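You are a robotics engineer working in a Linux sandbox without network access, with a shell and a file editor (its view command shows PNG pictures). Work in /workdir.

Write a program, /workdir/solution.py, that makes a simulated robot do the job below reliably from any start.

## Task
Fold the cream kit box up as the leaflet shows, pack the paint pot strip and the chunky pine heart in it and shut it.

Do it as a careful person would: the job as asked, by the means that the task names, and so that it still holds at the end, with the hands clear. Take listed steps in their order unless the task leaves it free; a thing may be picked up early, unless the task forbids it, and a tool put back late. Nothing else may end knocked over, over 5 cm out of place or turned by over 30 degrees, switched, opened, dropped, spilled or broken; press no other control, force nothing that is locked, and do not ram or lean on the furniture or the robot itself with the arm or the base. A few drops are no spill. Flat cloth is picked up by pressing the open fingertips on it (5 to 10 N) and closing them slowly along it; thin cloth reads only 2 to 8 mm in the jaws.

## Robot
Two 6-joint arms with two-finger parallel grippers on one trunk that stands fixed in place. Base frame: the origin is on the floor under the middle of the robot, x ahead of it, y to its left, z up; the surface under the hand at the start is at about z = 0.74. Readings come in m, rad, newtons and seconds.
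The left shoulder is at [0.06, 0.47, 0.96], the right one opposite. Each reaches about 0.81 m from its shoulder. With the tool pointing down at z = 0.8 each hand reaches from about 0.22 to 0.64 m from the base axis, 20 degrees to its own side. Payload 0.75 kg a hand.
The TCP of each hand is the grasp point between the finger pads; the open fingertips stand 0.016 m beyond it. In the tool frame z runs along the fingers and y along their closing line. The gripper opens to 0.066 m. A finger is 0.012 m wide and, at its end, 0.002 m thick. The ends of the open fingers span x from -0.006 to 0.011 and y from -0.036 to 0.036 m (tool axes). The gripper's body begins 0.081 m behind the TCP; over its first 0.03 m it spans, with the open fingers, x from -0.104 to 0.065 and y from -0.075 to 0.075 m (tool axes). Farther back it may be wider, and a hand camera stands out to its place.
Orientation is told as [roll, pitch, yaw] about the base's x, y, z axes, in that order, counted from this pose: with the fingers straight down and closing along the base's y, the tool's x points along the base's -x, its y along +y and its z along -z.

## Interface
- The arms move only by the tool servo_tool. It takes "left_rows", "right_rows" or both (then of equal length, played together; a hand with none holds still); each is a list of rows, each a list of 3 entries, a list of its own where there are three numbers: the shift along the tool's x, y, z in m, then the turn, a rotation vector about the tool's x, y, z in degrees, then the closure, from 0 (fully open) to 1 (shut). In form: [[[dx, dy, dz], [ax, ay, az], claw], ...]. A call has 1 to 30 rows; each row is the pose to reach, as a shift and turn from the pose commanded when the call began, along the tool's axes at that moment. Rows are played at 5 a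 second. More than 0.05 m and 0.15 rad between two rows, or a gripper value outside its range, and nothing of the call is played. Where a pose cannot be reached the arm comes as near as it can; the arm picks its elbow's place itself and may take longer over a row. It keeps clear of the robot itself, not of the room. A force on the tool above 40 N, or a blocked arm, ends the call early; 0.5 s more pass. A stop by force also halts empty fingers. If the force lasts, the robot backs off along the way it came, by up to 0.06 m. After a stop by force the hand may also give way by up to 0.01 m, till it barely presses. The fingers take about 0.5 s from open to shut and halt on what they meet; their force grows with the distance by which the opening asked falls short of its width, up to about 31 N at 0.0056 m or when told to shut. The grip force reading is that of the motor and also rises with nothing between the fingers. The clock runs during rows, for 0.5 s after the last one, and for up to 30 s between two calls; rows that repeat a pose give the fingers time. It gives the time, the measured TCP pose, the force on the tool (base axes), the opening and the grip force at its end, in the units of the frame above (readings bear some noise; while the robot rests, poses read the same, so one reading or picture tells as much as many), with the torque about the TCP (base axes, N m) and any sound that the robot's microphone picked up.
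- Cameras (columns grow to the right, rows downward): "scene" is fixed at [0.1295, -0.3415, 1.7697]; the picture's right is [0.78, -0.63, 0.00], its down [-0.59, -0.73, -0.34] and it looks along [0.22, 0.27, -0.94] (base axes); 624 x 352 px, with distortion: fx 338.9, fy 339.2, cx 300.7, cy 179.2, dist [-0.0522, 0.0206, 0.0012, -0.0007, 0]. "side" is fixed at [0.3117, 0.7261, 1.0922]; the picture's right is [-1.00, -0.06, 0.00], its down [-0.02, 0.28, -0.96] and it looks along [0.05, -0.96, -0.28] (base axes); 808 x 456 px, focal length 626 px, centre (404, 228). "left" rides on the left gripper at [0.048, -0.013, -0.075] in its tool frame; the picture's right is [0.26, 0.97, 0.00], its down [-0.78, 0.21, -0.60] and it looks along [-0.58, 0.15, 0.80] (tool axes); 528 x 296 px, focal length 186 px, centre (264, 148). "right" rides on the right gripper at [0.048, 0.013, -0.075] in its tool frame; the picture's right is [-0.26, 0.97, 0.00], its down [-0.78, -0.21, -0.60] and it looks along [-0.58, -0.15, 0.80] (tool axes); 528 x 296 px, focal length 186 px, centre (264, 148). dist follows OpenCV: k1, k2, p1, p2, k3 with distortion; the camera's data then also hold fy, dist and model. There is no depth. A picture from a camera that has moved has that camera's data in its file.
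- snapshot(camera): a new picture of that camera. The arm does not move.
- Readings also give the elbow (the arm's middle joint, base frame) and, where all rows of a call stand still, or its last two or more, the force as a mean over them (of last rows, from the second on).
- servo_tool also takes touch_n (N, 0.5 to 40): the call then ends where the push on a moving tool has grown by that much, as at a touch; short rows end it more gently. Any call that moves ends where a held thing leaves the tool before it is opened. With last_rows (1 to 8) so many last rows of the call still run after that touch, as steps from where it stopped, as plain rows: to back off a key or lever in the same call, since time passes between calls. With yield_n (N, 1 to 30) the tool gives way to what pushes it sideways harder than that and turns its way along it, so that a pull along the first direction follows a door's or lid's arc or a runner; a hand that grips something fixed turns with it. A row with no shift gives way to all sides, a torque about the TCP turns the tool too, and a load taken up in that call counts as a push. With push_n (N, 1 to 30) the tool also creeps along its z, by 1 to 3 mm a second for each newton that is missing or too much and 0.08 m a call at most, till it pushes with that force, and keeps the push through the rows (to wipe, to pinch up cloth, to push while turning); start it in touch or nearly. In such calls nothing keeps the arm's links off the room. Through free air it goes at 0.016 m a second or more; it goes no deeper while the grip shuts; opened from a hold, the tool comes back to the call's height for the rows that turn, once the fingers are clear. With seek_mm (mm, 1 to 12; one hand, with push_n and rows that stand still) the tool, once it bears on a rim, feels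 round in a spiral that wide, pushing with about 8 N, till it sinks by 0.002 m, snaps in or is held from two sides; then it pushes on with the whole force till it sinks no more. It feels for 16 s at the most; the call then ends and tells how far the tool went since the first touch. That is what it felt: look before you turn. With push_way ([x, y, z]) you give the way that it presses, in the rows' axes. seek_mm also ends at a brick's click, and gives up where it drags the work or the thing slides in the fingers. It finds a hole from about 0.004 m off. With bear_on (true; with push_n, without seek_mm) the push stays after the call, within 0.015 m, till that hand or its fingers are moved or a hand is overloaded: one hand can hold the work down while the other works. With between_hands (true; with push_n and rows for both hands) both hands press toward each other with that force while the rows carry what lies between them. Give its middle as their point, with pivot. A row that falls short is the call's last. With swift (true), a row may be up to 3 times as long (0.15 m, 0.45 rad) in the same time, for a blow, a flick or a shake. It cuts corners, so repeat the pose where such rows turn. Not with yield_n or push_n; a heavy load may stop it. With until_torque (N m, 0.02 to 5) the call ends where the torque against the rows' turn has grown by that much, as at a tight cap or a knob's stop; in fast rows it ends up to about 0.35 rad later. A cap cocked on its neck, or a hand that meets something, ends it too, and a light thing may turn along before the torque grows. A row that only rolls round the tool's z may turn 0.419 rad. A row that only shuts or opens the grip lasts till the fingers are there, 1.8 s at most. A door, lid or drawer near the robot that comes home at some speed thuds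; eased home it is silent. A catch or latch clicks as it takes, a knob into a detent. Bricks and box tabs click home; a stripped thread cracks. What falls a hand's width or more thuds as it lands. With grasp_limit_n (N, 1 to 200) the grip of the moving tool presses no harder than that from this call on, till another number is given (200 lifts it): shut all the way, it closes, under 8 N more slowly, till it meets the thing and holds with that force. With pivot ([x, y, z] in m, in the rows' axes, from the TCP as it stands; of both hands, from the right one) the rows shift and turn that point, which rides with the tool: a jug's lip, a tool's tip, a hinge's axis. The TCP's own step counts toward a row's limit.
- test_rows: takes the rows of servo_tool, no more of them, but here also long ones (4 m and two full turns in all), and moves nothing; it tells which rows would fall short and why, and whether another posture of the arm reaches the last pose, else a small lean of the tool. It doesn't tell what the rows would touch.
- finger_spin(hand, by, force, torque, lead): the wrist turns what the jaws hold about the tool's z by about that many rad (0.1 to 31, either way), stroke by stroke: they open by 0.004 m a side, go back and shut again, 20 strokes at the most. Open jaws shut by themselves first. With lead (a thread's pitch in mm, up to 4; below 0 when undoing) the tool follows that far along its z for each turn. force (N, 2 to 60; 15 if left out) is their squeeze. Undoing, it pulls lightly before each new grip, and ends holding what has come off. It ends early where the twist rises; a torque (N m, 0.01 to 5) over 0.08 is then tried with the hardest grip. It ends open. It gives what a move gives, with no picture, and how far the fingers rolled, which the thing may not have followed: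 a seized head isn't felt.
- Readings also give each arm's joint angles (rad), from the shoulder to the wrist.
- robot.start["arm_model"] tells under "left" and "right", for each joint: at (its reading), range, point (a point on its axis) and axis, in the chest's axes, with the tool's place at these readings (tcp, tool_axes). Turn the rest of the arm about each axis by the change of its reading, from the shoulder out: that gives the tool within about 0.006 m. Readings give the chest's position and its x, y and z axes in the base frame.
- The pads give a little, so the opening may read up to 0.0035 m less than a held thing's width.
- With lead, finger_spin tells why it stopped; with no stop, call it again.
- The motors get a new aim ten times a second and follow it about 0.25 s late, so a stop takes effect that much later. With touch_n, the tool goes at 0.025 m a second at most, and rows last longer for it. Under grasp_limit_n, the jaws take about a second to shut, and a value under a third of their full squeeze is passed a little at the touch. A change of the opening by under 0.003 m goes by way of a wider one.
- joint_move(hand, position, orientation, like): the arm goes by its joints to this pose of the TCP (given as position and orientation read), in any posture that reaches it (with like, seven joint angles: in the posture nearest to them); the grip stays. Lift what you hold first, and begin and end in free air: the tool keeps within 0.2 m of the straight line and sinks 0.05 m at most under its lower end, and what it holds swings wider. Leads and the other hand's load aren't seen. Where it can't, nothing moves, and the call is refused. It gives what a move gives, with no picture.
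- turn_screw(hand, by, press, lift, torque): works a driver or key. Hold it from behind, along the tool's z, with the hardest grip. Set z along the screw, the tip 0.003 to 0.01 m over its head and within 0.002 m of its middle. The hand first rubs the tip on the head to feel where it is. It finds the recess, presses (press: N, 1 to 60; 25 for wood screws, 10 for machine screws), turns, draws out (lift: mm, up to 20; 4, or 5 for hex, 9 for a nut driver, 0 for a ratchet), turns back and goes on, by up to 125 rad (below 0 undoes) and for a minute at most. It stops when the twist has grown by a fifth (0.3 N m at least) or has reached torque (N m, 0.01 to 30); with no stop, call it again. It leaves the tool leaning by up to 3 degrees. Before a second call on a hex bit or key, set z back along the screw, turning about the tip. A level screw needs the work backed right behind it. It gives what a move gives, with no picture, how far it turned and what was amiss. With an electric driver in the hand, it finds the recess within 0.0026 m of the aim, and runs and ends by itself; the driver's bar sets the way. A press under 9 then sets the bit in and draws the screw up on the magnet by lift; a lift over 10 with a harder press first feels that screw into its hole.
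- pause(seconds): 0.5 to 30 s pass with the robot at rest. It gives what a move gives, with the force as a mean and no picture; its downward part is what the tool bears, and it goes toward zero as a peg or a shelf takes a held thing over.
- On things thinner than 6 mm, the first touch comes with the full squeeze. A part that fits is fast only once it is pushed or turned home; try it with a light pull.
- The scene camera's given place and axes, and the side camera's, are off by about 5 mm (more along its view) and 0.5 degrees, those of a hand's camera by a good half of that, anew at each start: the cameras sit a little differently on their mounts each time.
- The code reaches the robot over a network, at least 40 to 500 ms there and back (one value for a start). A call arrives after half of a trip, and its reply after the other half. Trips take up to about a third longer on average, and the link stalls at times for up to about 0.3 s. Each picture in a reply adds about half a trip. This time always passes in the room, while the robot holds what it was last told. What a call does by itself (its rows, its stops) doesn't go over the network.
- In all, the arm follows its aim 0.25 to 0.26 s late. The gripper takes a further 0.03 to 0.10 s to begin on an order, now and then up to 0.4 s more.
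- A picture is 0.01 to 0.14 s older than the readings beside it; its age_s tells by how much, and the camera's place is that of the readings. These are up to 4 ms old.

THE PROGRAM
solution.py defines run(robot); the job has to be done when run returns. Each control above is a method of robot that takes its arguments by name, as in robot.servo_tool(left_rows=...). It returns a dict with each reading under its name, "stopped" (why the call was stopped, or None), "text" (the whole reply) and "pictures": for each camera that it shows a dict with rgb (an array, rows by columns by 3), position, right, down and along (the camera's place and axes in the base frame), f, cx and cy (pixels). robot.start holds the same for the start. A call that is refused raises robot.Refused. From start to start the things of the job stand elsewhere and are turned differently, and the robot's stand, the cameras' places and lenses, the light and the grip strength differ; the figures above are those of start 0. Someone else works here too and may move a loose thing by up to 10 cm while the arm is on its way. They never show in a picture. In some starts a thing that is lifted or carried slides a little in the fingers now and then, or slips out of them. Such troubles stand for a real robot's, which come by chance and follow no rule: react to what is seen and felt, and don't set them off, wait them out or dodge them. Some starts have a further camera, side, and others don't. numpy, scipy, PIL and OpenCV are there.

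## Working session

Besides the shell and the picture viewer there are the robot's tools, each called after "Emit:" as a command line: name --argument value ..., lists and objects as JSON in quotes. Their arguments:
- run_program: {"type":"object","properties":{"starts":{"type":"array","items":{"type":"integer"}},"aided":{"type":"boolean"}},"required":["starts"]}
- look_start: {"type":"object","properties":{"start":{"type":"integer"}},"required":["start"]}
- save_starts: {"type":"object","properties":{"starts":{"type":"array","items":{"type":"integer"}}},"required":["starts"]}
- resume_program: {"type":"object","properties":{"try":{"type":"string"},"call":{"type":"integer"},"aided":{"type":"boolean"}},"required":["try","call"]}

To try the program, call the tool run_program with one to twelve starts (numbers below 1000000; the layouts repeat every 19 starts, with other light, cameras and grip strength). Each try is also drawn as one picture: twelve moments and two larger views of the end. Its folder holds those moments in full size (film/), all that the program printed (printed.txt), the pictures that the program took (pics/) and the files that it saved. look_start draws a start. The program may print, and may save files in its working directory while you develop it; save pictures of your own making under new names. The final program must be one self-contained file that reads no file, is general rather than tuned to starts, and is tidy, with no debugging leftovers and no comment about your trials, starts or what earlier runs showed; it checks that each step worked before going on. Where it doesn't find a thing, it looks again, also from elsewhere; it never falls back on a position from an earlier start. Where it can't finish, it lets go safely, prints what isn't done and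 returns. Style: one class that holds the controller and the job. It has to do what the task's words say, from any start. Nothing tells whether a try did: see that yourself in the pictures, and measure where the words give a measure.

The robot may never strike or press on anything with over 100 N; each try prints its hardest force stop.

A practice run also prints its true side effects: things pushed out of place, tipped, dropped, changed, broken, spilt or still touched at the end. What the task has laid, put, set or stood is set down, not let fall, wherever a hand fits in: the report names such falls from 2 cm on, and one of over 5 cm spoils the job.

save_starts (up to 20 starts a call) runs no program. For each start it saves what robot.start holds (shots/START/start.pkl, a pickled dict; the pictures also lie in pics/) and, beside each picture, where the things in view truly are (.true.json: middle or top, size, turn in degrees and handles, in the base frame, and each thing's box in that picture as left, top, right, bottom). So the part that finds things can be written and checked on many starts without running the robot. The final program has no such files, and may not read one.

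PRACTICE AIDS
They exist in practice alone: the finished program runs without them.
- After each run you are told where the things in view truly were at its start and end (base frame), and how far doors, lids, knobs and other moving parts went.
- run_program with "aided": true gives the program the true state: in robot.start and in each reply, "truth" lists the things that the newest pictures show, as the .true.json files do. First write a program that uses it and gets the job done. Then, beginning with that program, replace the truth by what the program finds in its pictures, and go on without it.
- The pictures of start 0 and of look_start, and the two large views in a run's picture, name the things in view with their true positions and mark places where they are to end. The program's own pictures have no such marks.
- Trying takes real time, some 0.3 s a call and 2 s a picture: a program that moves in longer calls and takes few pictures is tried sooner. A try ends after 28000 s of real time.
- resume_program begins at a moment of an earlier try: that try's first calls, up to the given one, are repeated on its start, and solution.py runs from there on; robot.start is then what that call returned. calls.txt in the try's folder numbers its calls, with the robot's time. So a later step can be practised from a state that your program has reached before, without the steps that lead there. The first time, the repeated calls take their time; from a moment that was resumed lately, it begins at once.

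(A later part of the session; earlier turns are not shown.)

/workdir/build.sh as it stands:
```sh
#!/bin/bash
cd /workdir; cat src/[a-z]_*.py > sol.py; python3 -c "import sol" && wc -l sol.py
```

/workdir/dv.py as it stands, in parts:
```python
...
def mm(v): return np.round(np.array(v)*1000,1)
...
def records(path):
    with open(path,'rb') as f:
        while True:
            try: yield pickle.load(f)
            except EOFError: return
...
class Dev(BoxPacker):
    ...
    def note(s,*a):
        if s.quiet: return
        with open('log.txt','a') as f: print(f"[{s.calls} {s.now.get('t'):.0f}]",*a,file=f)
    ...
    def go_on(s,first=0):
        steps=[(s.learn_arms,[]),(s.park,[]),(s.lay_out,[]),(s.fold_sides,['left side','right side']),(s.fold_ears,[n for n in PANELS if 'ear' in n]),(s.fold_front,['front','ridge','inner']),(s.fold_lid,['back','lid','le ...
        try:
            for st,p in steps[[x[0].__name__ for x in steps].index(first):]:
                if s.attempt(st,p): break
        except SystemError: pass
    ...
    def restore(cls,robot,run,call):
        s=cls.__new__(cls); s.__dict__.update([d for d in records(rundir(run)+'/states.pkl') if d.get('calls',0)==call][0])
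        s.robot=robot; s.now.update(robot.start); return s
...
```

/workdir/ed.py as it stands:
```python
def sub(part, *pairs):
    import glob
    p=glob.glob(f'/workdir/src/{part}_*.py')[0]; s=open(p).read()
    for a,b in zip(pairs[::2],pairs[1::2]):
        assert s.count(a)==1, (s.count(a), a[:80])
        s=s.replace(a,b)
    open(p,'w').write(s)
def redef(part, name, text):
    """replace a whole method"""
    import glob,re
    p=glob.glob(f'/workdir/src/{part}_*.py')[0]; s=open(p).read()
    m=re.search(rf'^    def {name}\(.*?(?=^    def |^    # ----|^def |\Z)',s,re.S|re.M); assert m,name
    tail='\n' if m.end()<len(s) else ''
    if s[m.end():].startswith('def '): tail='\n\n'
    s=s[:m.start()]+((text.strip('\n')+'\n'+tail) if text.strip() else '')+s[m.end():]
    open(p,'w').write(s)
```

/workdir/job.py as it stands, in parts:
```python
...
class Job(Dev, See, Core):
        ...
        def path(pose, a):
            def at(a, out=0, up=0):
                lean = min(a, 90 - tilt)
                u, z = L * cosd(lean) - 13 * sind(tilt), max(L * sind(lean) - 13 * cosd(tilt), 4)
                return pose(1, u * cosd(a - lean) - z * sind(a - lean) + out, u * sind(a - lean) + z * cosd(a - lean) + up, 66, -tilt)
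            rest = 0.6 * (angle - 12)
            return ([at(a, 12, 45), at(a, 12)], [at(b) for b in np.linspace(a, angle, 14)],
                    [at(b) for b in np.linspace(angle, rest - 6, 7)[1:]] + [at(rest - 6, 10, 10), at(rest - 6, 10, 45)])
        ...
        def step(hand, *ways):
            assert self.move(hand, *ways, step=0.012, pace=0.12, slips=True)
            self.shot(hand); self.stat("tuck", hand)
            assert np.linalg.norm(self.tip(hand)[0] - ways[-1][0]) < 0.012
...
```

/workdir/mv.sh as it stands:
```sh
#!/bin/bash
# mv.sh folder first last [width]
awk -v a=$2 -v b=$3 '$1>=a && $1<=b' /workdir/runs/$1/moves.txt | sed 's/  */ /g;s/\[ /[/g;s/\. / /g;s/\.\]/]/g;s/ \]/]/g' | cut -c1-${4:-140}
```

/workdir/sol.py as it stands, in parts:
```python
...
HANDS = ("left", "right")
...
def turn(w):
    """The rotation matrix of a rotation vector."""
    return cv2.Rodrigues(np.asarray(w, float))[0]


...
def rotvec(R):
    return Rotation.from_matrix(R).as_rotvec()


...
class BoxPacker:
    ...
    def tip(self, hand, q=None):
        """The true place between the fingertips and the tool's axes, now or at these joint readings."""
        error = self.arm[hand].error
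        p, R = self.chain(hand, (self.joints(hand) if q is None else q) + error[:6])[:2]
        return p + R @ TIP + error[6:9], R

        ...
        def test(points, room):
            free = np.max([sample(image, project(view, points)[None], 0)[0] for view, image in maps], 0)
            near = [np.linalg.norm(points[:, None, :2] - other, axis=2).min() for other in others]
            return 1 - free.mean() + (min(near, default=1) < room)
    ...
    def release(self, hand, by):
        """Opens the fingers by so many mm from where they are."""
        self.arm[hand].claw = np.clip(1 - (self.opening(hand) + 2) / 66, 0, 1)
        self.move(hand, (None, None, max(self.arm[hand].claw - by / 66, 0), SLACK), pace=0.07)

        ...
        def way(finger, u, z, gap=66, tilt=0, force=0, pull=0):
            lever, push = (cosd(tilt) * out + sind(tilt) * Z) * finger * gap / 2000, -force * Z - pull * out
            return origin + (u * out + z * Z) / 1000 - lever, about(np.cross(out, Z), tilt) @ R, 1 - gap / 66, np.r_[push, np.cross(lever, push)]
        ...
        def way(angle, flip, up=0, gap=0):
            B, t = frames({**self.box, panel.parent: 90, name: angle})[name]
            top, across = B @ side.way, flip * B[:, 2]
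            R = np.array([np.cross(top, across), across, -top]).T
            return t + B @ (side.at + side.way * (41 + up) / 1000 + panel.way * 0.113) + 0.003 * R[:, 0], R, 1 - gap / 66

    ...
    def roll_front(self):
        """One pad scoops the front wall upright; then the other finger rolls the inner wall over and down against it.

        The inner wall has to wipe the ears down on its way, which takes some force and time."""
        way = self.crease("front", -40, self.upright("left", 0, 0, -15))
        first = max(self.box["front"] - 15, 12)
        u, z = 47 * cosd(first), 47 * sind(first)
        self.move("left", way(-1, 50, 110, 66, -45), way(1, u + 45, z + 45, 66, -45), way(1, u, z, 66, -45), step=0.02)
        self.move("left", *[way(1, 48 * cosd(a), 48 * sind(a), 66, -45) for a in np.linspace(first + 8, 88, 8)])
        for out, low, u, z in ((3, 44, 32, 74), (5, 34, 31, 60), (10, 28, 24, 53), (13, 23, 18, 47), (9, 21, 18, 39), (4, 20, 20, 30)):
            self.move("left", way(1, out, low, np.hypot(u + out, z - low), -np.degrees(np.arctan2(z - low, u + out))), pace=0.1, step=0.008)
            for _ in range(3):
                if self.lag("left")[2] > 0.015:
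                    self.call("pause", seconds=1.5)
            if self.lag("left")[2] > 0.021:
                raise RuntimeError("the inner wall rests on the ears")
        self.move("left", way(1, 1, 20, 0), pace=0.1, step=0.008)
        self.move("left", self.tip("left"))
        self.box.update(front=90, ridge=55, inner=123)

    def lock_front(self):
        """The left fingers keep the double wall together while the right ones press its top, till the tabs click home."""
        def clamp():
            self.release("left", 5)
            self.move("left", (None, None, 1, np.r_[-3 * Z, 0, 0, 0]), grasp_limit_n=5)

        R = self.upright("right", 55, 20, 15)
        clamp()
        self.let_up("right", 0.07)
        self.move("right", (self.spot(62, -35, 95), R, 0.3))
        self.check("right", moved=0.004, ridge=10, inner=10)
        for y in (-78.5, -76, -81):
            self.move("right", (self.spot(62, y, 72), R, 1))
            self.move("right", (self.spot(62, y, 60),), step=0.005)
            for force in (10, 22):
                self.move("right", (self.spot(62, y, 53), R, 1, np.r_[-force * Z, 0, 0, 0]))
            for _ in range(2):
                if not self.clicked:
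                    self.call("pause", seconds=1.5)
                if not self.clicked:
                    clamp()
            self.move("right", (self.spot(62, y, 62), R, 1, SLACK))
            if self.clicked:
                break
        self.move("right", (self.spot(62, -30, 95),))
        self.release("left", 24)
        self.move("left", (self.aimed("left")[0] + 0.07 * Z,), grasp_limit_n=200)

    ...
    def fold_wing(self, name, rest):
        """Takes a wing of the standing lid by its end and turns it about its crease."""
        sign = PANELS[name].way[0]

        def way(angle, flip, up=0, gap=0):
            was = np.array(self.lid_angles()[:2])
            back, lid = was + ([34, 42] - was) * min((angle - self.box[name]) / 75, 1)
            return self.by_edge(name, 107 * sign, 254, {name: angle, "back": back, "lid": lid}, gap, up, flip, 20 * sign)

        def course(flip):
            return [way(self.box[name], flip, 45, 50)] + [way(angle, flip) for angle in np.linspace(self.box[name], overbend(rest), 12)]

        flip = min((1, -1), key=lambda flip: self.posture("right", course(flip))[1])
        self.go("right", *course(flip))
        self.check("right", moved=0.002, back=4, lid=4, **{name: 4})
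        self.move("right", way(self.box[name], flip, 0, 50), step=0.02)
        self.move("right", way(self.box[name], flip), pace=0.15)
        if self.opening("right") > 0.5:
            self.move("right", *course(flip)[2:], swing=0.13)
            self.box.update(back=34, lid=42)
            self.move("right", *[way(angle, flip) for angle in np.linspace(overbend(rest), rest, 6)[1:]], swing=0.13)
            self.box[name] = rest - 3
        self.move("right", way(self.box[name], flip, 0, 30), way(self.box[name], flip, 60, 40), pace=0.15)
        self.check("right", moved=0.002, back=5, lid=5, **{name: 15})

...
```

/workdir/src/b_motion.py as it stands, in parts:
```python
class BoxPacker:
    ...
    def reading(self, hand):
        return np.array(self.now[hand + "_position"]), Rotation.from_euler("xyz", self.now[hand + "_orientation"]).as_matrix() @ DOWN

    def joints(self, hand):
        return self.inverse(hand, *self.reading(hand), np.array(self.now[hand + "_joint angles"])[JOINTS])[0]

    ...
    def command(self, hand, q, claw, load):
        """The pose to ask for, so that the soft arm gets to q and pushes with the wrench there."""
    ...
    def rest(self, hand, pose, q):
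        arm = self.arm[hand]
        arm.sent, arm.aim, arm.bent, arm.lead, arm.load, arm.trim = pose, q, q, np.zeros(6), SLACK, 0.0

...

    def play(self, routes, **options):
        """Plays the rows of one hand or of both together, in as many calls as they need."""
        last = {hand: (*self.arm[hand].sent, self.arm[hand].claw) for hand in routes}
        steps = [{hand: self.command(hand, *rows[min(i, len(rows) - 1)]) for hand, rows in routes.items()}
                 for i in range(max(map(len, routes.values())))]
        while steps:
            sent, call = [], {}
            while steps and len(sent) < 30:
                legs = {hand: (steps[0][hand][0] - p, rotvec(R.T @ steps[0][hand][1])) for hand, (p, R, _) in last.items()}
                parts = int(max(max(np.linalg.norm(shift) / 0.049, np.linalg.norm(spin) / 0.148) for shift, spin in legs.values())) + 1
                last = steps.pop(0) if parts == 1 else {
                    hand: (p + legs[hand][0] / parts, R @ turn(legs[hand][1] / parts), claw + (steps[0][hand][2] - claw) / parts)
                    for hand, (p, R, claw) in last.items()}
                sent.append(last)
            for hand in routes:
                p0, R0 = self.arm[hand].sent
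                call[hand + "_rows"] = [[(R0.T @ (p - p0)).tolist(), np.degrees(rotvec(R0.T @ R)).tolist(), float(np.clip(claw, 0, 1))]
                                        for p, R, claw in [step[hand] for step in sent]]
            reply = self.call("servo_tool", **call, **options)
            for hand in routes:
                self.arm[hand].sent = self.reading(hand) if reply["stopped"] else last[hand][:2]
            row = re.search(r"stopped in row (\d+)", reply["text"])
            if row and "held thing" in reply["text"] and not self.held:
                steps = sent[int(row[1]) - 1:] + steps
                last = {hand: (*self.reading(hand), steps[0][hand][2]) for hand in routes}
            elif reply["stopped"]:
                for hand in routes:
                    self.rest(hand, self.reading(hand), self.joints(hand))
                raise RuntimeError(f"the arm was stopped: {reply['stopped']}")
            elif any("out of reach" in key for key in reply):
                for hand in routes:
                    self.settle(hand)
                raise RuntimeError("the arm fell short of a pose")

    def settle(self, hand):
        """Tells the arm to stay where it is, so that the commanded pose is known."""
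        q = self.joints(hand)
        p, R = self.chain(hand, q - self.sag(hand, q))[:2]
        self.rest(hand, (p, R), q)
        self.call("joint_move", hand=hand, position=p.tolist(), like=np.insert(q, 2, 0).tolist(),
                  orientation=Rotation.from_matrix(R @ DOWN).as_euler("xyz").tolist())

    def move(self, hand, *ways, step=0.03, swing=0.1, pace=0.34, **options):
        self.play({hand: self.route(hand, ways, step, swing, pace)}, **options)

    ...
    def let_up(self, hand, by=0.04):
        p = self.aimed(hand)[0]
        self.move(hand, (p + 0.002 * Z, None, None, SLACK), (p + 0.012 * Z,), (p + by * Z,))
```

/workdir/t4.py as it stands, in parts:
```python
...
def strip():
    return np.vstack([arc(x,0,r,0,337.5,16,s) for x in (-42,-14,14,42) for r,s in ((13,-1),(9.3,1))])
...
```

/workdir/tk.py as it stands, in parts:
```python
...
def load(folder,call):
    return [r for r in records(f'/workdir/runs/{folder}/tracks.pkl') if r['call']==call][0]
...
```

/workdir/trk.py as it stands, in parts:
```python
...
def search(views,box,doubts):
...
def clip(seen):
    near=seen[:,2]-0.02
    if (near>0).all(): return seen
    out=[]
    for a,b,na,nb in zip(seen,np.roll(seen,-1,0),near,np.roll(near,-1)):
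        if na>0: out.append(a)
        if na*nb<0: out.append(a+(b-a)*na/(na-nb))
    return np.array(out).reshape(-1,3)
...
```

```bash
cd /workdir; grep -n "def fold_wing" -A34 job.py | cut -c1-170; ls runs | tail -20 | tr '\n' ' '; grep -hE "wing|Lw" runs/06[6-9]_*/log.txt runs/07[0-2]_*/log.txt | cut -c1-170 | sed 's/  */ /g' | head -24
```

```text
356:    def fold_wing(self, name, rest):
357-        sign, was = PANELS[name]["way"][0], np.array([self.box["back"], self.box["lid"]])
358-        first, end = self.box.get(name, 0), 18 + rest / 0.6
359-
360-        def pose(angle, flip, up=0, gap=0):
361-            back, lid = was + ([34, 42] - was) * min((angle - first) / 75, 1)
362-            return self.by_edge(name, 107 * sign, 254, {name: angle, "back": back, "lid": lid}, gap, flip, up, 20 * sign)
363-        turns = np.linspace(first, end, 12)
364-        flip = min((1, -1), key=lambda flip: self.strain("right", [pose(first, flip, 100), pose(first, flip, 45)] + [pose(a, flip) for a in turns]))
365-        self.note("flip", flip, [round(self.strain("right", [pose(a, f) for a in turns]), 2) for f in (1, -1)])
366-        self.play({"right": self.travel("right", pose(first, flip, 45, 50), 0.24)})
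367-        self.check(["right"])
368-        self.move("right", pose(first, flip, 0, 50), step=0.02)
369-        self.move("right", pose(first, flip), pace=0.15)
370-        self.shot("right"); self.stat("grip", "right")
371-        assert self.move("right", *[pose(a, flip) for a in turns[1:]], swing=0.13)
372-        self.shot("right", "scene"); self.stat("wing", "right")
373-        self.move("right", *[pose(a, flip) for a in np.linspace(end, rest, 6)[1:]], swing=0.13)
374-        self.move("right", pose(rest, flip, 0, 30), pose(rest, flip, 60, 40), pace=0.15)
375-        self.check(["right"]); self.stat("free", "right")
376-
377-    def fold_flap(self, rest):
378-        now = [self.box.get(name, 0) for name in ("back", "lid", "flap")]
379-        self.play({"right": self.travel("right", self.by_flap(*now, 50, 40), 0.28)})
380-        self.check(["right"])
381-        self.move("right", self.by_flap(*now, 50), step=0.02)
382-        self.move("right", self.by_flap(*now), pace=0.15)
383-        self.shot("right"); self.stat("grip", "right")
384-        self.lead_lid(now, (10, 25, 50), (0, 15, 13 + rest / 0.6))
385-        self.shot("right"); self.stat("flap", "right")
386-        self.lead_lid((0, 15, 13 + rest / 0.6), (18, 45, rest - 20))
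387-        self.move("right", self.by_flap(18, 45, rest - 20, 40), self.by_flap(18, 45, rest - 20, 40, 40), pace=0.15, slips=True)
388-        self.check(["right"]); self.shot("scene"); self.stat("free", "right")
389-
390-    def close_lid(self):
079_start15 079_start3 079_start7 080_start0 080_start10 080_start15 080_start3 080_start7 081_start0 081_start10 081_start11 081_start3 082_start0 082_start10 082_start3 083_start0 083_start10 083_start3 084_start10 085_start10 [436 840] wing r tip [-38.9 180.7 128.9] lag [-0.6 2.2 -2.4] F [-5. -4. -3.] op 2.4 33.0 Rs=89 Ls=89 Lf=90 Rb=82 Lb=82 front=90 ridge=79 inner=100 back=24 lid=32 Lw=156 
[439 847] check True (85, 128, 0.32) 353.7,-21.0,183.3 Rs=89 Ls=89 Lf=90 Rb=82 Lb=82 front=90 ridge=79 inner=100 back=21 lid=32 Lw=86 Rf=84 flap=2 | Rs=89 Ls=89 Lf=90 Rb=
[439 847] free r tip [-75.9 190.3 197.6] lag [-0.4 1.3 0.6] F [-1. -1. -2.] op 39.6 0.0 Rs=89 Ls=89 Lf=90 Rb=82 Lb=82 front=90 ridge=79 inner=100 back=21 lid=32 Lw=86 f
[441 853] check True (119, 279, 0.42) 353.7,-21.0,183.3 Rs=89 Ls=89 Lf=90 Rb=82 Lb=82 front=90 ridge=79 inner=100 back=21 lid=32 Lw=86 Rf=84 flap=2 | Rs=89 Ls=89 Rb=82 Lb
[448 866] wing r tip [ 41.7 201.1 114.4] lag [ 3.5 0.3 -3.3] F [6. 3. 0.] op 2.3 33.1 Rs=89 Ls=89 Rb=82 Lb=82 front=90 ridge=79 inner=100 back=21 lid=25 Rw=153 flap=-19 
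[451 873] check True (61, 88, 0.25) 353.3,-23.7,183.4 Rs=89 Ls=89 Lf=90 Rb=82 Lb=82 front=90 ridge=79 inner=100 back=20 lid=27 Lw=86 Rw=85 Rf=84 | Rs=89 Ls=89 Rb=82 Lb=82
[451 873] free r tip [ 72.7 219.8 179.8] lag [-1. -0.7 -0.2] F [-1. -1. -3.] op 39.6 0.0 Rs=89 Ls=89 Rb=82 Lb=82 front=90 ridge=79 inner=100 back=20 lid=27 Rw=85 Lw=86 b
[453 879] check True (107, 165, 0.41) 349.6,-24.7,184.5 Rs=89 Ls=89 Lf=90 Rb=82 Lb=82 front=90 ridge=79 inner=100 back=20 lid=27 Lw=86 Rw=85 Rf=84 | Rs=89 Ls=89 Lf=90 Rb=
[456 884] grip r tip [ 1.2 255.6 147.5] lag [ 1.2 0.1 -4.4] F [-1. 0. 2.] op 1.5 33.1 Rs=89 Ls=89 Rb=82 Lb=82 front=90 ridge=79 inner=100 back=18 lid=27 Rw=85 Lw=86 f
[459 889] flap r tip [ 0.4 265.6 34.3] lag [ 0.4 -2.2 -1.1] F [3. 2. 1.] op 1.5 33.4 Rs=89 Ls=89 Rb=82 Lb=82 front=90 ridge=79 inner=100 lid=3 Rw=85 Lw=86 flap=124 box=
[462 892] up r tip [ -1.2 208.7 162.6] lag [-1.2 0.2 -0.4] F [-0. -0. -2.] op 1.5 32.7 Rs=89 Ls=89 Rb=82 Lb=82 front=90 ridge=79 inner=100 back=12 lid=42 Rw=85 Lw=86 fla
[464 895] check True (77, 102, 0.19) 354.7,-23.5,183.6 Rs=89 Ls=89 Lf=90 Rb=82 Lb=82 front=90 ridge=79 inner=100 back=9 lid=24 Lw=86 Rw=85 Rf=84 flap=65 | Rs=89 Ls=89 Rb=
[465 895] free r tip [ 1.9 194.7 199.1] lag [-0.1 1. -0.7] F [-1. -0. -3.] op 39.6 0.0 Rs=89 Ls=89 Rb=82 Lb=82 front=90 ridge=79 inner=100 back=9 lid=24 Rw=85 Lw=86 fl
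[471 907] push r tip [ 0.2 229.7 25.6] lag [ 0.2 -0.3 -1.4] F [2. 0. 2.] op 0.0 25.8 Rs=89 Ls=89 Rb=82 Lb=82 front=90 ridge=79 inner=100 back=9 lid=24 Rw=85 Lw=86 flap=
[474 909] push r tip [-21.1 185.2 20.5] lag [-21.1 25.2 2.5] F [ 7. 22. 18.] op 0.0 25.5 Rs=89 Ls=89 Rb=81 Lb=82 front=90 ridge=79 inner=100 lid=39 Rw=85 Lw=86 flap=9
[430 830] grip r tip [-105.6 184.1 125.6] lag [ 1.4 -1.3 -4.9] F [3. 0. 0.] op 1.3 32.5 Rs=89 Ls=89 Lf=90 Rb=82 Lb=82 front=90 ridge=80 inner=99 back=26 lid=35 Lw=2 fla
[434 839] wing r tip [-39.8 183.7 130.2] lag [-1.5 1.2 -2.3] F [-7. -6. -5.] op 3.1 33.2 Rs=89 Ls=89 Lf=90 Rb=84 Lb=84 front=90 ridge=80 inner=99 back=35 lid=17 Lw=156 f
[437 846] check True (99, 147, 0.45) 351.7,-17.5,182.6 Rs=89 Ls=89 Lf=90 Rb=82 Lb=82 front=90 ridge=80 inner=99 back=25 lid=26 Lw=87 Rf=84 | Rs=89 Ls=89 Lf=90 Rb=82 Lb=82
[437 846] free r tip [-75.7 199.8 196.5] lag [-1. 0.3 -1. ] F [ 1. -0. -3.] op 40.7 0.1 Rs=89 Ls=89 Lf=90 Rb=82 Lb=82 front=90 ridge=80 inner=99 back=25 lid=26 Lw=87 bo
[439 852] check True (106, 263, 0.55) 351.7,-17.5,182.6 Rs=89 Ls=89 Lf=90 Rb=82 Lb=82 front=90 ridge=80 inner=99 back=25 lid=26 Lw=87 Rf=84 | Rs=89 Ls=89 Rb=82 Lb=82 fron
[446 867] wing r tip [ 44.1 202. 115.8] lag [ 5.9 1.2 -4.6] F [8. 5. 2.] op 2.9 33.4 Rs=89 Ls=89 Rb=82 Lb=82 front=90 ridge=80 inner=99 back=25 lid=20 Rw=152 flap=-19 b
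[449 874] check True (65, 97, 0.31) 353.1,-22.1,182.2 Rs=89 Ls=89 Lf=90 Rb=82 Lb=82 front=90 ridge=80 inner=99 back=25 lid=21 Lw=87 Rw=85 Rf=84 flap=2 | Rs=89 Ls=89 Rb=82
[449 874] free r tip [ 73.8 219.4 183.1] lag [ 0.2 -0.6 0.7] F [-1. -1. -3.] op 39.8 0.0 Rs=89 Ls=89 Rb=82 Lb=82 front=90 ridge=80 inner=99 back=25 lid=21 Rw=85 Lw=87 fl
[451 880] check True (85, 149, 0.33) 349.3,-23.1,183.0 Rs=89 Ls=89 Lf=90 Rb=82 Lb=82 front=90 ridge=80 inner=99 back=24 lid=21 Lw=87 Rw=85 Rf=84 flap=2 | Rs=89 Ls=89 Lf=9
```

```bash
cd /workdir; python3 - <<'EOF'
from ed import *
sub('e','''            self.box.update(back=34, lid=42)
''','''            self.box.update(back=34, lid=42)
            self.call("pause", seconds=4 if sign < 0 else 1)
''')
EOF
./build.sh; cat > solution.py <<'EOF'
import sys; sys.path.insert(0,'/workdir')
from dv import *
def run(robot):
    run,call=open('/workdir/resume.txt').read().split()
    s=Dev.restore(robot,run,int(call)); s.tries=1
    try: s.roll_front(); s.lock_front()
    except RuntimeError as e: s.note('FAILED',str(e)[:80])
    s.note('clicked',s.clicked)
    if s.clicked: s.go_on('fold_front')
EOF
```

```text
1489 sol.py
```

Emit:
resume_program --try "083_start10" --call 399 --aided true

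```text
start 10: the program ran to its end; ended at 889 s after 52 calls; force stops 0; side effects: none; picture: runs/086_start10/film.png
truly, at the start (base frame, m): cream kit box middle [0.382, -0.011, 0.741], turned -172.0 degrees; paint pot strip middle [0.355, 0.302, 0.752], turned -99.0 degrees; cream kit box inside top [0.382, -0.012, 0.742], turned -172.0 degrees; chunky pine heart middle [0.459, 0.251, 0.75], turned 147.0 degrees; cream kit box right side middle [0.28, -0.025, 0.741], turned to -0.0 degrees (shut 90.0, open 0.0); cream kit box back wall middle [0.396, -0.117, 0.741], turned to -0.0 degrees (shut 90.0, open 0.0); cream kit box right back ear middle [0.295, -0.13, 0.741], turned to 0.0 degrees (shut 90.0, open 0.0); cream kit box front wall middle [0.367, 0.095, 0.741], turned to -0.0 degrees (shut 90.0, open 0.0); cream kit box inner wall middle [0.359, 0.152, 0.741], turned to -0.0 degrees (shut 90.0, open 0.0); cream kit box right front ear middle [0.266, 0.081, 0.741], turned to -0.0 degrees (shut 90.0, open 0.0); cream kit box left side middle [0.484, 0.003, 0.741], turned to -0.0 degrees (shut 90.0, open 0.0); cream kit box wall top middle [0.363, 0.124, 0.741], turned to -0.0 degrees (shut 90.0, open 0.0); cream kit box left back ear middle [0.498, -0.102, 0.741], turned to 0.0 degrees (shut 90.0, open 0.0); cream kit box left front ear middle [0.469, 0.109, 0.741], turned to -0.0 degrees (shut 90.0, open 0.0); cream kit box lid middle [0.41, -0.218, 0.741], turned to 0.0 degrees (shut 90.0, open 0.0); blue sock middle [0.549, 0.345, 0.744], its own corners (two of the hem, then the upper outer ends) [[0.408, 0.382, 0.745], [0.541, 0.279, 0.745], [0.701, 0.352, 0.746], [0.674, 0.402, 0.747]], the middle of its top edge [0.521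, 0.35, 0.741], 100% lying open
truly, at the end (base frame, m): cream kit box middle [0.346, -0.014, 0.741], turned 178.0 degrees; paint pot strip middle [0.355, 0.302, 0.752], turned -99.0 degrees; cream kit box inside top [0.346, -0.015, 0.742], turned 178.0 degrees; chunky pine heart middle [0.273, 0.331, 0.75], turned -91.0 degrees; cream kit box inner wall middle [0.348, 0.074, 0.795], turned to 73.8 degrees (shut 90.0, open 0.0); cream kit box left front ear middle [0.398, 0.066, 0.77], turned to 83.9 degrees (shut 90.0, open 0.0); cream kit box wall top middle [0.349, 0.099, 0.786], turned to 38.6 degrees (shut 90.0, open 0.0); cream kit box right side middle [0.267, -0.011, 0.768], turned to 84.3 degrees (shut 90.0, open 0.0); cream kit box right front ear middle [0.298, 0.068, 0.77], turned to 85.7 degrees (shut 90.0, open 0.0); cream kit box front wall middle [0.349, 0.083, 0.762], turned to 52.4 degrees (shut 90.0, open 0.0); cream kit box left side middle [0.424, -0.016, 0.768], turned to 84.8 degrees (shut 90.0, open 0.0); cream kit box right back ear middle [0.293, -0.092, 0.77], turned to 85.6 degrees (shut 90.0, open 0.0); cream kit box left back ear middle [0.393, -0.095, 0.77], turned to 86.0 degrees (shut 90.0, open 0.0); cream kit box back wall middle [0.343, -0.12, 0.741], turned to 0.0 degrees (shut 90.0, open 0.0); cream kit box right lid wing middle [0.247, -0.224, 0.741], turned to 0.2 degrees (shut 90.0, open 0.0); cream kit box lid middle [0.339, -0.223, 0.741], turned to -0.0 degrees (shut 90.0, open 0.0)
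truly, parts that move: cream kit box right side turns from 90 (shut) to 0 (open) degrees: -0 at the start, -0 to 88.7 on the way, 84.3 at the end; cream kit box back wall turns from 90 (shut) to 0 (open) degrees: -0 at the start, -1 to 2.6 on the way, 0 at the end; cream kit box right back ear turns from 90 (shut) to 0 (open) degrees: 0 at the start, 0 to 86 on the way, 85.6 at the end; cream kit box front wall turns from 90 (shut) to 0 (open) degrees: -0 at the start, -0 to 90.6 on the way, 52.4 at the end; cream kit box inner wall turns from 90 (shut) to 0 (open) degrees: -0 at the start, -0 to 133 on the way, 73.8 at the end; cream kit box right front ear turns from 90 (shut) to 0 (open) degrees: -0 at the start, -0 to 96.9 on the way, 85.7 at the end; cream kit box left side turns from 90 (shut) to 0 (open) degrees: -0 at the start, -0 to 88.8 on the way, 84.8 at the end; cream kit box wall top turns from 90 (shut) to 0 (open) degrees: -0 at the start, -0.9 to 71 on the way, 38.6 at the end
```

```bash
cd /workdir; ./mv.sh 086_start10 406 430 260 | sed -E "s/ (Lb|Rb|Rs|Ls|Rf|Lf)=-?[0-9]+//g; s/\.[0-9]( |\])/\1/g; s/:[0-9]+//"; ./mv.sh 086_start10 430 660 260 | sed -E "s/ (Lb|Rb|Rs|Ls|Rf|Lf|front|ridge|inner)=-?[0-9]+//g; s/\.[0-9]( |\])/\1/g; s/:[0-9]+//" | grep -E "Lw=[0-9][0-9]|Rw=[0-9][0-9]|nudge|shut" | grep -vE "carry|look_at|aside|release"; grep -E "FAILED|DONE|heard" runs/086_start10/log.txt | cut -c1-150
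```

```text
406 roll_front l [-42 -69 46] lag [-2 6 13] F [5 -3 15] op 35 17 | front=84 ridge=-1 inner=104 box=345,-11,179
408 roll_front l [-39 -70 29] lag [0 1 1] F [1 2 -1] op 26 0 | front=90 ridge=9 inner=133 box=345,-11,179
409 roll_front l [-42 -76 36] lag [-2 4 13] F [3 -3 0] op 8 27 | front=91 ridge=44 inner=128 back=1 box=346,-10,179 tilt=1
410 roll_front l [-42 -76 40] lag [-0 0 3] F [-6 8 -5] op 7 24 | front=90 ridge=52 inner=125 back=3 box=346,-10,179 tilt=3
411 release l [-42 -76 40] lag [-0 -0 3] F [-0 -0 0] op 17 1 | front=89 ridge=34 inner=116 box=346,-8,179
412 clamp l [-43 -76 39] lag [-0 -0 3] F [2 -2 1] op 11 4 | front=90 ridge=37 inner=126 box=347,-10,179
413 let_up r [-6 42 101] lag [-7 -10 26] F [-0 -1 -3] op 26 0 | front=90 ridge=37 inner=126 box=347,-10,179
414 lock_front r [55 -43 126] lag [-6 -8 29] F [3 5 -0] op 46 0 | front=90 ridge=37 inner=126 box=347,-10,179
416 lock_front r [52 -87 106] lag [-9 -8 32] F [2 2 1] op 0 25 | front=90 ridge=38 inner=126 box=347,-10,179
417 lock_front r [52 -88 93] lag [-9 -9 31] F [0 0 2] op 0 25 | front=90 ridge=38 inner=126 box=347,-10,179
418 lock_front r [55 -80 67] lag [-6 -2 12] F [1 0 1] op 0 26 | front=90 ridge=38 inner=126 box=347,-10,179
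419 lock_front r [56 -75 58] lag [-5 2 3] F [0 3 14] op 0 25 | front=90 ridge=48 inner=125 box=346,-10,179
421 release l [-45 -71 43] lag [-1 1 7] F [2 -1 -4] op 12 0 | front=90 ridge=55 inner=110 box=346,-11,179
422 clamp l [-46 -71 44] lag [-2 1 7] F [-2 2 5] op 7 17 | front=90 ridge=57 inner=121 back=-1 box=345,-12,178 tilt=1
424 release l [-46 -69 48] lag [-3 3 12] F [-5 4 -1] op 13 0 | front=90 ridge=58 inner=87 box=345,-11,178
425 clamp l [-46 -71 45] lag [-2 1 9] F [0 -0 7] op 6 33 | front=90 ridge=62 inner=118 back=-1 box=345,-12,178 tilt=1
426 lock_front r [51 -90 94] lag [-10 -12 30] F [-0 -0 -3] op 0 26 | front=90 ridge=57 inner=120 box=345,-12,178
427 lock_front r [53 -86 104] lag [-8 -10 30] F [-2 -7 -3] op 0 26 | front=90 ridge=57 inner=120 box=345,-12,178
428 lock_front r [51 -85 93] lag [-10 -9 31] F [1 -0 1] op 0 25 | front=90 ridge=57 inner=121 box=345,-12,178
429 lock_front r [54 -77 66] lag [-7 -1 11] F [-0 -0 2] op 0 25 | front=90 ridge=57 inner=121 box=345,-12,178
430 lock_front r [56 -73 58] lag [-5 2 3] F [0 -2 12] op 0 25 | front=90 ridge=57 inner=121 box=345,-12,178
```

```bash
cd /workdir; head -8 runs/086_start10/log.txt | cut -c1-250; sed -n '405,411p' runs/086_start10/calls.txt | cut -c1-200; ./mv.sh 086_start10 400 406 260 | sed -E "s/ (Lb|Rb)=-?[0-9]+//g; s/\.[0-9]( |\])/\1/g; s/:[0-9]+//"; python3 - <<'EOF'
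from dv import *
for d in records('/workdir/runs/086_start10/states.pkl'):
    if 404<=d['calls']<=412: print(d['calls'],mm(d['now']['right_position']),d['now']['right_wrist_force'],mm(d['arm']['right'].sent[0]),d['now'].get('stopped'))
EOF
```

```text
[407 817] REPLY stopped in row 2 (left hand) the held thing left the tool; the commanded pose is now the measured o roll_front:1238
[415 831] see lock_front 355,-9,180 off [8 1 1] ridge=54/37 inner=109/126 Rs=81/88 Ls=83/88 Lf=83/90 
[451 889] clicked False
405 814.1 s servo_tool
406 815.5 s servo_tool
407 816.9 s servo_tool
408 818.0 s servo_tool
409 820.2 s servo_tool
410 821.5 s servo_tool
411 825.2 s servo_tool
400 roll_front l [-40 -104 34] lag [-0 -0 -1] F [4 -2 2] op 65 0 | Rs=76 Ls=82 Rf=82 Lf=85 front=28 ridge=3 inner=72 box=345,-11,179
401 roll_front l [-42 -64 70] lag [-2 -5 -4] F [4 -5 2] op 65 0 | Rs=76 Ls=81 Rf=87 Lf=88 front=82 ridge=3 inner=72 box=345,-11,179
402 roll_front l [-43 -69 59] lag [-3 -3 -2] F [4 -5 1] op 46 0 | Rs=76 Ls=81 Rf=87 Lf=88 front=82 ridge=3 inner=76 box=345,-11,179
403 roll_front l [-43 -66 53] lag [-3 1 3] F [5 -3 4] op 45 2 | Rs=77 Ls=81 Rf=95 Lf=89 front=85 ridge=3 inner=84 box=345,-11,179
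404 roll_front l [-42 -67 50] lag [-2 6 6] F [-5 5 10] op 43 5 | Rs=78 Ls=81 Rf=97 Lf=88 front=84 ridge=3 inner=89 box=345,-11,179
405 roll_front l [-42 -70 49] lag [-2 8 11] F [-3 4 13] op 41 7 | Rs=79 Ls=81 Rf=93 Lf=88 front=81 ridge=3 inner=93 box=345,-11,179
406 roll_front l [-42 -69 46] lag [-2 6 13] F [5 -3 15] op 35 17 | Rs=83 Ls=83 Rf=96 Lf=91 front=84 ridge=-1 inner=104 box=345,-11,179
404 [345.7 -74.  762.1] [1.7, 1.5, 21.1] [337.4 -83.4 746.5] None
405 [345.7 -74.  762. ] [1.8, 2.2, 20.8] [337.4 -83.4 746.5] None
406 [345.7 -74.1 762. ] [1.5, 2.0, 20.2] [337.4 -83.4 746.5] None
408 [345.3 -73.1 762.6] [-0.9, -0.2, 1.2] [337.4 -83.4 746.5] None
409 [345.4 -72.8 762.8] [-0.8, -0.4, 1.3] [337.4 -83.4 746.5] None
410 [345.5 -72.8 763. ] [-0.3, -1.3, 4.4] [337.4 -83.4 746.5] None
411 [345.6 -72.8 763. ] [0.3, -0.9, 0.0] [337.4 -83.4 746.5] None
412 [345.6 -72.9 763. ] [-0.3, -0.6, 0.1] [337.4 -83.4 746.5] None
```

```bash
cd /workdir
python3 - <<'EOF'
from ed import *
redef('a','play','''
    def play(self, routes, **options):
        """Plays the rows of one hand or of both together, in as many calls as they need."""
        last = {hand: (*self.arm[hand].sent, self.arm[hand].claw) for hand in routes}
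        steps = [{hand: self.command(hand, *rows[min(i, len(rows) - 1)]) for hand, rows in routes.items()}
                 for i in range(max(map(len, routes.values())))]
        while steps:
            sent, call = [], {}
            while steps and len(sent) < 30:
                legs = {hand: (steps[0][hand][0] - p, rotvec(R.T @ steps[0][hand][1])) for hand, (p, R, _) in last.items()}
                parts = int(max(max(np.linalg.norm(shift) / 0.049, np.linalg.norm(spin) / 0.148) for shift, spin in legs.values())) + 1
                last = steps.pop(0) if parts == 1 else {
                    hand: (p + legs[hand][0] / parts, R @ turn(legs[hand][1] / parts), claw + (steps[0][hand][2] - claw) / parts)
                    for hand, (p, R, claw) in last.items()}
                sent.append(last)
            for hand in routes:
                p0, R0 = self.arm[hand].sent
                call[hand + "_rows"] = [[(R0.T @ (p - p0)).tolist(), np.degrees(rotvec(R0.T @ R)).tolist(), float(np.clip(claw, 0, 1))]
                                        for p, R, claw in [step[hand] for step in sent]]
                self.arm[hand].sent = last[hand][:2]
            reply = self.call("servo_tool", **call, **options)
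            row = re.search(r"stopped in row (\\d+)", reply["text"])
            if row and "held thing" in reply["text"] and not self.held:
                # Card that springs out of the fingers stops both arms where they are; they take up their rows and pushes again.
                for hand, arm in self.arm.items():
                    arm.sent = self.reading(hand)
                for hand, arm in self.arm.items():
                    if hand not in routes and arm.load.any():
                        self.play({hand: [(arm.aim, arm.claw, arm.load)] * 2})
                steps = sent[int(row[1]) - 1:] + steps
                last = {hand: (*self.arm[hand].sent, steps[0][hand][2]) for hand in routes}
            elif reply["stopped"]:
                for hand in HANDS:
                    self.rest(hand, self.reading(hand), self.joints(hand))
                raise RuntimeError(f"the arm was stopped: {reply['stopped']}")
            elif any("out of reach" in key for key in reply):
                for hand in routes:
                    self.settle(hand)
                raise RuntimeError("the arm fell short of a pose")
''')
sub('e','''        self.move("left", way(1, 1, 20, 0), pace=0.1, step=0.008)
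        self.move("left", self.tip("left"))
        self.box.update(front=90, ridge=55, inner=123)
''','''        self.move("left", way(1, 1, 20, 0, 0, 5), pace=0.1, step=0.008)
        self.move("left", way(0, -3, 24, 20), way(0, -3, 18, 18), pace=0.1, step=0.004)
        self.move("left", way(0, -3, 18, 0), grasp_limit_n=8)
        self.move("left", self.tip("left"))
        self.box.update(front=90, ridge=55, inner=123)
''','''        def clamp():
            self.release("left", 5)
            self.move("left", (None, None, 1, np.r_[-3 * Z, 0, 0, 0]), grasp_limit_n=5)

''','','''        clamp()
        self.let_up("right", 0.07)''','''        self.let_up("right", 0.07)''','''                    clamp()
''','''                    self.release("left", 4)
                    self.move("left", (None, None, 1), grasp_limit_n=6)
''')
EOF
./build.sh
```

```text
1489 sol.pyTraceback (most recent call last):
  File "<stdin>", line 2, in <module>
  File "/workdir/ed.py", line 12, in redef
    m=re.search(rf'^    def {name}\(.*?(?=^    def |^    # ----|^def |\Z)',s,re.S|re.M); assert m,name
                                                                                                ^
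AssertionError: play
```

Emit:
resume_program --try "083_start10" --call 399 --aided true

```text
start 10: the program ran to its end; ended at 891 s after 53 calls; force stops 0; side effects: none; picture: runs/087_start10/film.png
truly, at the start (base frame, m): cream kit box middle [0.382, -0.011, 0.741], turned -172.0 degrees; paint pot strip middle [0.355, 0.302, 0.752], turned -99.0 degrees; cream kit box inside top [0.382, -0.012, 0.742], turned -172.0 degrees; chunky pine heart middle [0.459, 0.251, 0.75], turned 147.0 degrees; cream kit box right side middle [0.28, -0.025, 0.741], turned to -0.0 degrees (shut 90.0, open 0.0); cream kit box back wall middle [0.396, -0.117, 0.741], turned to -0.0 degrees (shut 90.0, open 0.0); cream kit box right back ear middle [0.295, -0.13, 0.741], turned to 0.0 degrees (shut 90.0, open 0.0); cream kit box front wall middle [0.367, 0.095, 0.741], turned to -0.0 degrees (shut 90.0, open 0.0); cream kit box inner wall middle [0.359, 0.152, 0.741], turned to -0.0 degrees (shut 90.0, open 0.0); cream kit box right front ear middle [0.266, 0.081, 0.741], turned to -0.0 degrees (shut 90.0, open 0.0); cream kit box left side middle [0.484, 0.003, 0.741], turned to -0.0 degrees (shut 90.0, open 0.0); cream kit box wall top middle [0.363, 0.124, 0.741], turned to -0.0 degrees (shut 90.0, open 0.0); cream kit box left back ear middle [0.498, -0.102, 0.741], turned to 0.0 degrees (shut 90.0, open 0.0); cream kit box left front ear middle [0.469, 0.109, 0.741], turned to -0.0 degrees (shut 90.0, open 0.0); cream kit box lid middle [0.41, -0.218, 0.741], turned to 0.0 degrees (shut 90.0, open 0.0); blue sock middle [0.549, 0.345, 0.744], its own corners (two of the hem, then the upper outer ends) [[0.408, 0.382, 0.745], [0.541, 0.279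, 0.745], [0.701, 0.352, 0.746], [0.674, 0.402, 0.747]], the middle of its top edge [0.521, 0.35, 0.741], 100% lying open
truly, at the end (base frame, m): cream kit box middle [0.354, -0.026, 0.741], turned -179.0 degrees; paint pot strip middle [0.355, 0.302, 0.752], turned -99.0 degrees; cream kit box inside top [0.354, -0.028, 0.742], turned -179.0 degrees; chunky pine heart middle [0.273, 0.331, 0.75], turned -91.0 degrees; cream kit box inner wall middle [0.352, 0.069, 0.804], turned to 78.0 degrees (shut 90.0, open 0.0); cream kit box left front ear middle [0.403, 0.056, 0.771], turned to 83.4 degrees (shut 90.0, open 0.0); cream kit box wall top middle [0.352, 0.088, 0.785], turned to 12.7 degrees (shut 90.0, open 0.0); cream kit box right front ear middle [0.301, 0.053, 0.772], turned to 85.5 degrees (shut 90.0, open 0.0); cream kit box front wall middle [0.352, 0.071, 0.762], turned to 51.9 degrees (shut 90.0, open 0.0); cream kit box right side middle [0.274, -0.028, 0.767], turned to 81.2 degrees (shut 90.0, open 0.0); cream kit box left side middle [0.433, -0.025, 0.767], turned to 83.2 degrees (shut 90.0, open 0.0); cream kit box right back ear middle [0.304, -0.107, 0.771], turned to 85.5 degrees (shut 90.0, open 0.0); cream kit box left back ear middle [0.406, -0.105, 0.771], turned to 85.9 degrees (shut 90.0, open 0.0); cream kit box back wall middle [0.356, -0.133, 0.741], turned to 0.0 degrees (shut 90.0, open 0.0); cream kit box right lid wing middle [0.266, -0.241, 0.741], turned to 0.2 degrees (shut 90.0, open 0.0); cream kit box lid middle [0.358, -0.236, 0.741], turned to -0.0 degrees (shut 90.0, open 0.0)
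truly, parts that move: cream kit box right side turns from 90 (shut) to 0 (open) degrees: -0 at the start, -0 to 89.2 on the way, 81.2 at the end; cream kit box back wall turns from 90 (shut) to 0 (open) degrees: -0 at the start, -2.5 to 2.4 on the way, 0 at the end; cream kit box right back ear turns from 90 (shut) to 0 (open) degrees: 0 at the start, 0 to 86 on the way, 85.5 at the end; cream kit box front wall turns from 90 (shut) to 0 (open) degrees: -0 at the start, -0 to 90.5 on the way, 51.9 at the end; cream kit box inner wall turns from 90 (shut) to 0 (open) degrees: -0 at the start, -0 to 135.1 on the way, 78 at the end; cream kit box right front ear turns from 90 (shut) to 0 (open) degrees: -0 at the start, -0 to 100.1 on the way, 85.5 at the end; cream kit box left side turns from 90 (shut) to 0 (open) degrees: -0 at the start, -0 to 89.2 on the way, 83.2 at the end; cream kit box wall top turns from 90 (shut) to 0 (open) degrees: -0 at the start, -0 to 30.9 on the way, 12.7 at the end
```

```bash
cd /workdir; d=087_start10; ./mv.sh $d 406 428 260 | sed -E "s/ (Lb|Rb|Rs|Ls|Rf|Lf)=-?[0-9]+//g; s/\.[0-9]( |\])/\1/g; s/:[0-9]+//"; ./mv.sh $d 430 660 260 | sed -E "s/ (Lb|Rb|Rs|Ls|Rf|Lf|front|ridge|inner)=-?[0-9]+//g; s/\.[0-9]( |\])/\1/g; s/:[0-9]+//" | grep -E "Lw=[0-9][0-9]|Rw=[0-9][0-9]|nudge|shut" | grep -vE "carry|look_at|aside|release"; grep -E "FAILED|DONE|heard" runs/$d/log.txt | cut -c1-150
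```

```text
406 roll_front l [-43 -67 47] lag [-3 8 14] F [2 -0 13] op 33 6 | front=89 ridge=2 inner=98 box=345,-12,179
408 roll_front l [-44 -68 40] lag [-4 4 12] F [1 -2 6] op 26 2 | front=90 ridge=9 inner=117 box=346,-12,179
410 roll_front l [-44 -71 41] lag [-4 10 17] F [2 -1 7] op 17 23 | front=90 ridge=23 inner=119 box=346,-12,179
411 roll_front l [-47 -70 47] lag [-2 1 6] F [-2 1 -3] op 13 28 | front=90 ridge=31 inner=121 back=2 box=347,-12,178 tilt=2
412 release l [-51 -66 53] lag [-6 4 12] F [-6 6 -1] op 20 1 | front=84 ridge=14 inner=102 box=349,-20,177
413 clamp l [-51 -66 54] lag [-6 5 13] F [-3 3 10] op 16 3 | front=84 ridge=14 inner=103 box=349,-22,177
414 let_up r [-7 41 102] lag [-8 -10 27] F [-1 -0 -2] op 26 0 | front=84 ridge=14 inner=104 box=349,-22,177
415 lock_front r [54 -44 126] lag [-7 -9 29] F [2 5 0] op 46 0 | front=84 ridge=14 inner=104 box=349,-22,177
417 lock_front r [52 -88 107] lag [-9 -10 33] F [0 2 1] op 0 25 | front=84 ridge=14 inner=104 back=-1 box=349,-22,177
418 lock_front r [53 -88 94] lag [-8 -10 32] F [0 1 2] op 0 25 | front=84 ridge=14 inner=104 back=-1 box=349,-22,177
419 lock_front r [55 -81 67] lag [-6 -3 12] F [-0 -0 1] op 0 25 | front=84 ridge=14 inner=104 back=-1 box=349,-22,177
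420 lock_front r [56 -78 60] lag [-5 0 5] F [-0 1 15] op 0 25 | front=85 ridge=16 inner=106 back=-2 box=349,-22,177 tilt=1
422 release l [-45 -71 50] lag [-4 3 9] F [-5 5 -3] op 21 2 | front=84 ridge=18 inner=105 back=-1 box=352,-20,179 tilt=1
423 clamp l [-46 -71 50] lag [-4 3 9] F [-1 -0 5] op 18 4 | front=85 ridge=17 inner=110 back=-2 box=351,-21,179 tilt=2
425 release l [-44 -71 48] lag [-3 3 7] F [1 1 -3] op 24 0 | front=84 ridge=20 inner=105 back=-1 box=353,-19,180
426 clamp l [-45 -73 46] lag [-3 1 5] F [-1 -1 5] op 17 3 | front=87 ridge=19 inner=118 back=-2 lid=-1 box=352,-20,180 tilt=3
427 lock_front r [53 -88 93] lag [-8 -9 29] F [-1 -2 -2] op 0 25 | front=89 ridge=19 inner=130 box=352,-18,179
428 lock_front r [53 -85 103] lag [-8 -9 29] F [-1 -6 -2] op 0 25 | front=89 ridge=19 inner=130 box=352,-18,179
```

```bash
cd /workdir; cat > ed.py <<'EOF'
import glob,re
def _find(test):
    hits=[p for p in sorted(glob.glob('/workdir/src/[a-z]_*.py')) if test(open(p).read())]
    assert len(hits)==1, hits
    return hits[0]
def sub(*pairs):
    if len(pairs)%2: pairs=pairs[1:]
    for a,b in zip(pairs[::2],pairs[1::2]):
        try: p=_find(lambda s:a in s)
        except AssertionError as e: raise AssertionError((str(e),a[:80]))
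        s=open(p).read(); assert s.count(a)==1, (s.count(a), a[:80])
        open(p,'w').write(s.replace(a,b))
def redef(*args):
    """replace a whole method"""
    name,text=args[-2:]
    p=_find(lambda s:f'    def {name}(' in s and re.search(rf'^    def {name}\(',s,re.M)); s=open(p).read()
    m=re.search(rf'^    def {name}\(.*?(?=^    def |^    # ----|^def |\Z)',s,re.S|re.M); assert m,name
    tail='\n'
    if s[m.end():].startswith('def '): tail='\n\n'
    s=s[:m.start()]+((text.strip('\n')+'\n'+tail) if text.strip() else '')+s[m.end():]
    open(p,'w').write(s)
EOF
python3 - <<'EOF'
from ed import *
redef('play','''
    def play(self, routes, **options):
        """Plays the rows of one hand or of both together, in as many calls as they need."""
        last = {hand: (*self.arm[hand].sent, self.arm[hand].claw) for hand in routes}
        steps = [{hand: self.command(hand, *rows[min(i, len(rows) - 1)]) for hand, rows in routes.items()}
                 for i in range(max(map(len, routes.values())))]
        while steps:
            sent, call = [], {}
            while steps and len(sent) < 30:
                legs = {hand: (steps[0][hand][0] - p, rotvec(R.T @ steps[0][hand][1])) for hand, (p, R, _) in last.items()}
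                parts = int(max(max(np.linalg.norm(shift) / 0.049, np.linalg.norm(spin) / 0.148) for shift, spin in legs.values())) + 1
                last = steps.pop(0) if parts == 1 else {
                    hand: (p + legs[hand][0] / parts, R @ turn(legs[hand][1] / parts), claw + (steps[0][hand][2] - claw) / parts)
                    for hand, (p, R, claw) in last.items()}
                sent.append(last)
            for hand in routes:
                p0, R0 = self.arm[hand].sent
                call[hand + "_rows"] = [[(R0.T @ (p - p0)).tolist(), np.degrees(rotvec(R0.T @ R)).tolist(), float(np.clip(claw, 0, 1))]
                                        for p, R, claw in [step[hand] for step in sent]]
            reply = self.call("servo_tool", **call, **options)
            for hand in routes:
                self.arm[hand].sent = last[hand][:2]
            row = re.search(r"stopped in row (\\d+)", reply["text"])
            if row and "held thing" in reply["text"] and not self.held:
                # Card that springs out of the fingers stops both arms where they are; they take up their pushes and rows again.
                for hand, arm in self.arm.items():
                    arm.sent = self.reading(hand)
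                for hand, arm in self.arm.items():
                    if hand not in routes and arm.load.any():
                        self.play({hand: [(arm.aim, arm.claw, arm.load)] * 2})
                steps = sent[int(row[1]) - 1:] + steps
                last = {hand: (*self.arm[hand].sent, steps[0][hand][2]) for hand in routes}
            elif reply["stopped"]:
                for hand in HANDS:
                    self.rest(hand, self.reading(hand), self.joints(hand))
                raise RuntimeError(f"the arm was stopped: {reply['stopped']}")
            elif any("out of reach" in key for key in reply):
                for hand in routes:
                    self.settle(hand)
                raise RuntimeError("the arm fell short of a pose")
''')
sub('''        self.move("left", way(1, 1, 20, 0), pace=0.1, step=0.008)
        self.move("left", self.tip("left"))
        self.box.update(front=90, ridge=55, inner=123)
''','''        self.move("left", way(1, 1, 20, 0, 0, 5), pace=0.1, step=0.008)
        self.move("left", way(0, -5, 26, 24), way(0, -5, 18, 20), pace=0.1, step=0.004)
        self.move("left", way(0, -3, 18, 0), pace=0.1)
        self.move("left", (*self.tip("left"), 0.8))
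        self.move("left", (None, None, 1), grasp_limit_n=8)
        self.box.update(front=90, ridge=55, inner=123)
''','''        def clamp():
            self.release("left", 5)
            self.move("left", (None, None, 1, np.r_[-3 * Z, 0, 0, 0]), grasp_limit_n=5)

''','','''        clamp()
        self.let_up("right", 0.07)''','''        self.let_up("right", 0.07)''','''                    clamp()
''','''                    self.release("left", 4)
                    self.move("left", (None, None, 1), grasp_limit_n=6)
''')
EOF
./build.sh; cat > fl.sh <<'EOF'
#!/bin/bash
# fl.sh folder a b 'hide' 'grep'
./mv.sh $1 $2 $3 260 | sed -E "s/ (${4:-zz})=-?[0-9]+//g; s/\.[0-9]( |\])/\1/g; s/:[0-9]+//; s/_front//" | grep -E "${5:-.}"
EOF
chmod +x fl.sh; grep -h "stopped in row" runs/08[67]_start10/log.txt | cut -c1-60; python3 - <<'EOF'
from dv import *
print([d['now'] for d in records('/workdir/runs/086_start10/states.pkl')][0].keys())
EOF
```

```text
1494 sol.py
[407 817] REPLY stopped in row 2 (left hand) the held thing 
[407 817] REPLY stopped in row 3 (left hand) the held thing 
[409 819] REPLY stopped in row 1 (left hand) the held thing 
dict_keys(['stopped', 't', 'left_position', 'left_orientation', 'left_wrist_force', 'left_moment', 'left_opening', 'left_grip_force', 'left_joint angles', 'left_elbow', 'right_position', 'right_orientation', 'right_wrist_force', 'right_moment', 'right_opening', 'right_grip_force', 'right_joint angles', 'right_elbow', 'chest position', 'chest axes', 'truth', "left joints allow a turn about the tool's z of", "right joints allow a turn about the tool's z of", 'taken', 'left_mean force', 'right_mean force'])
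```

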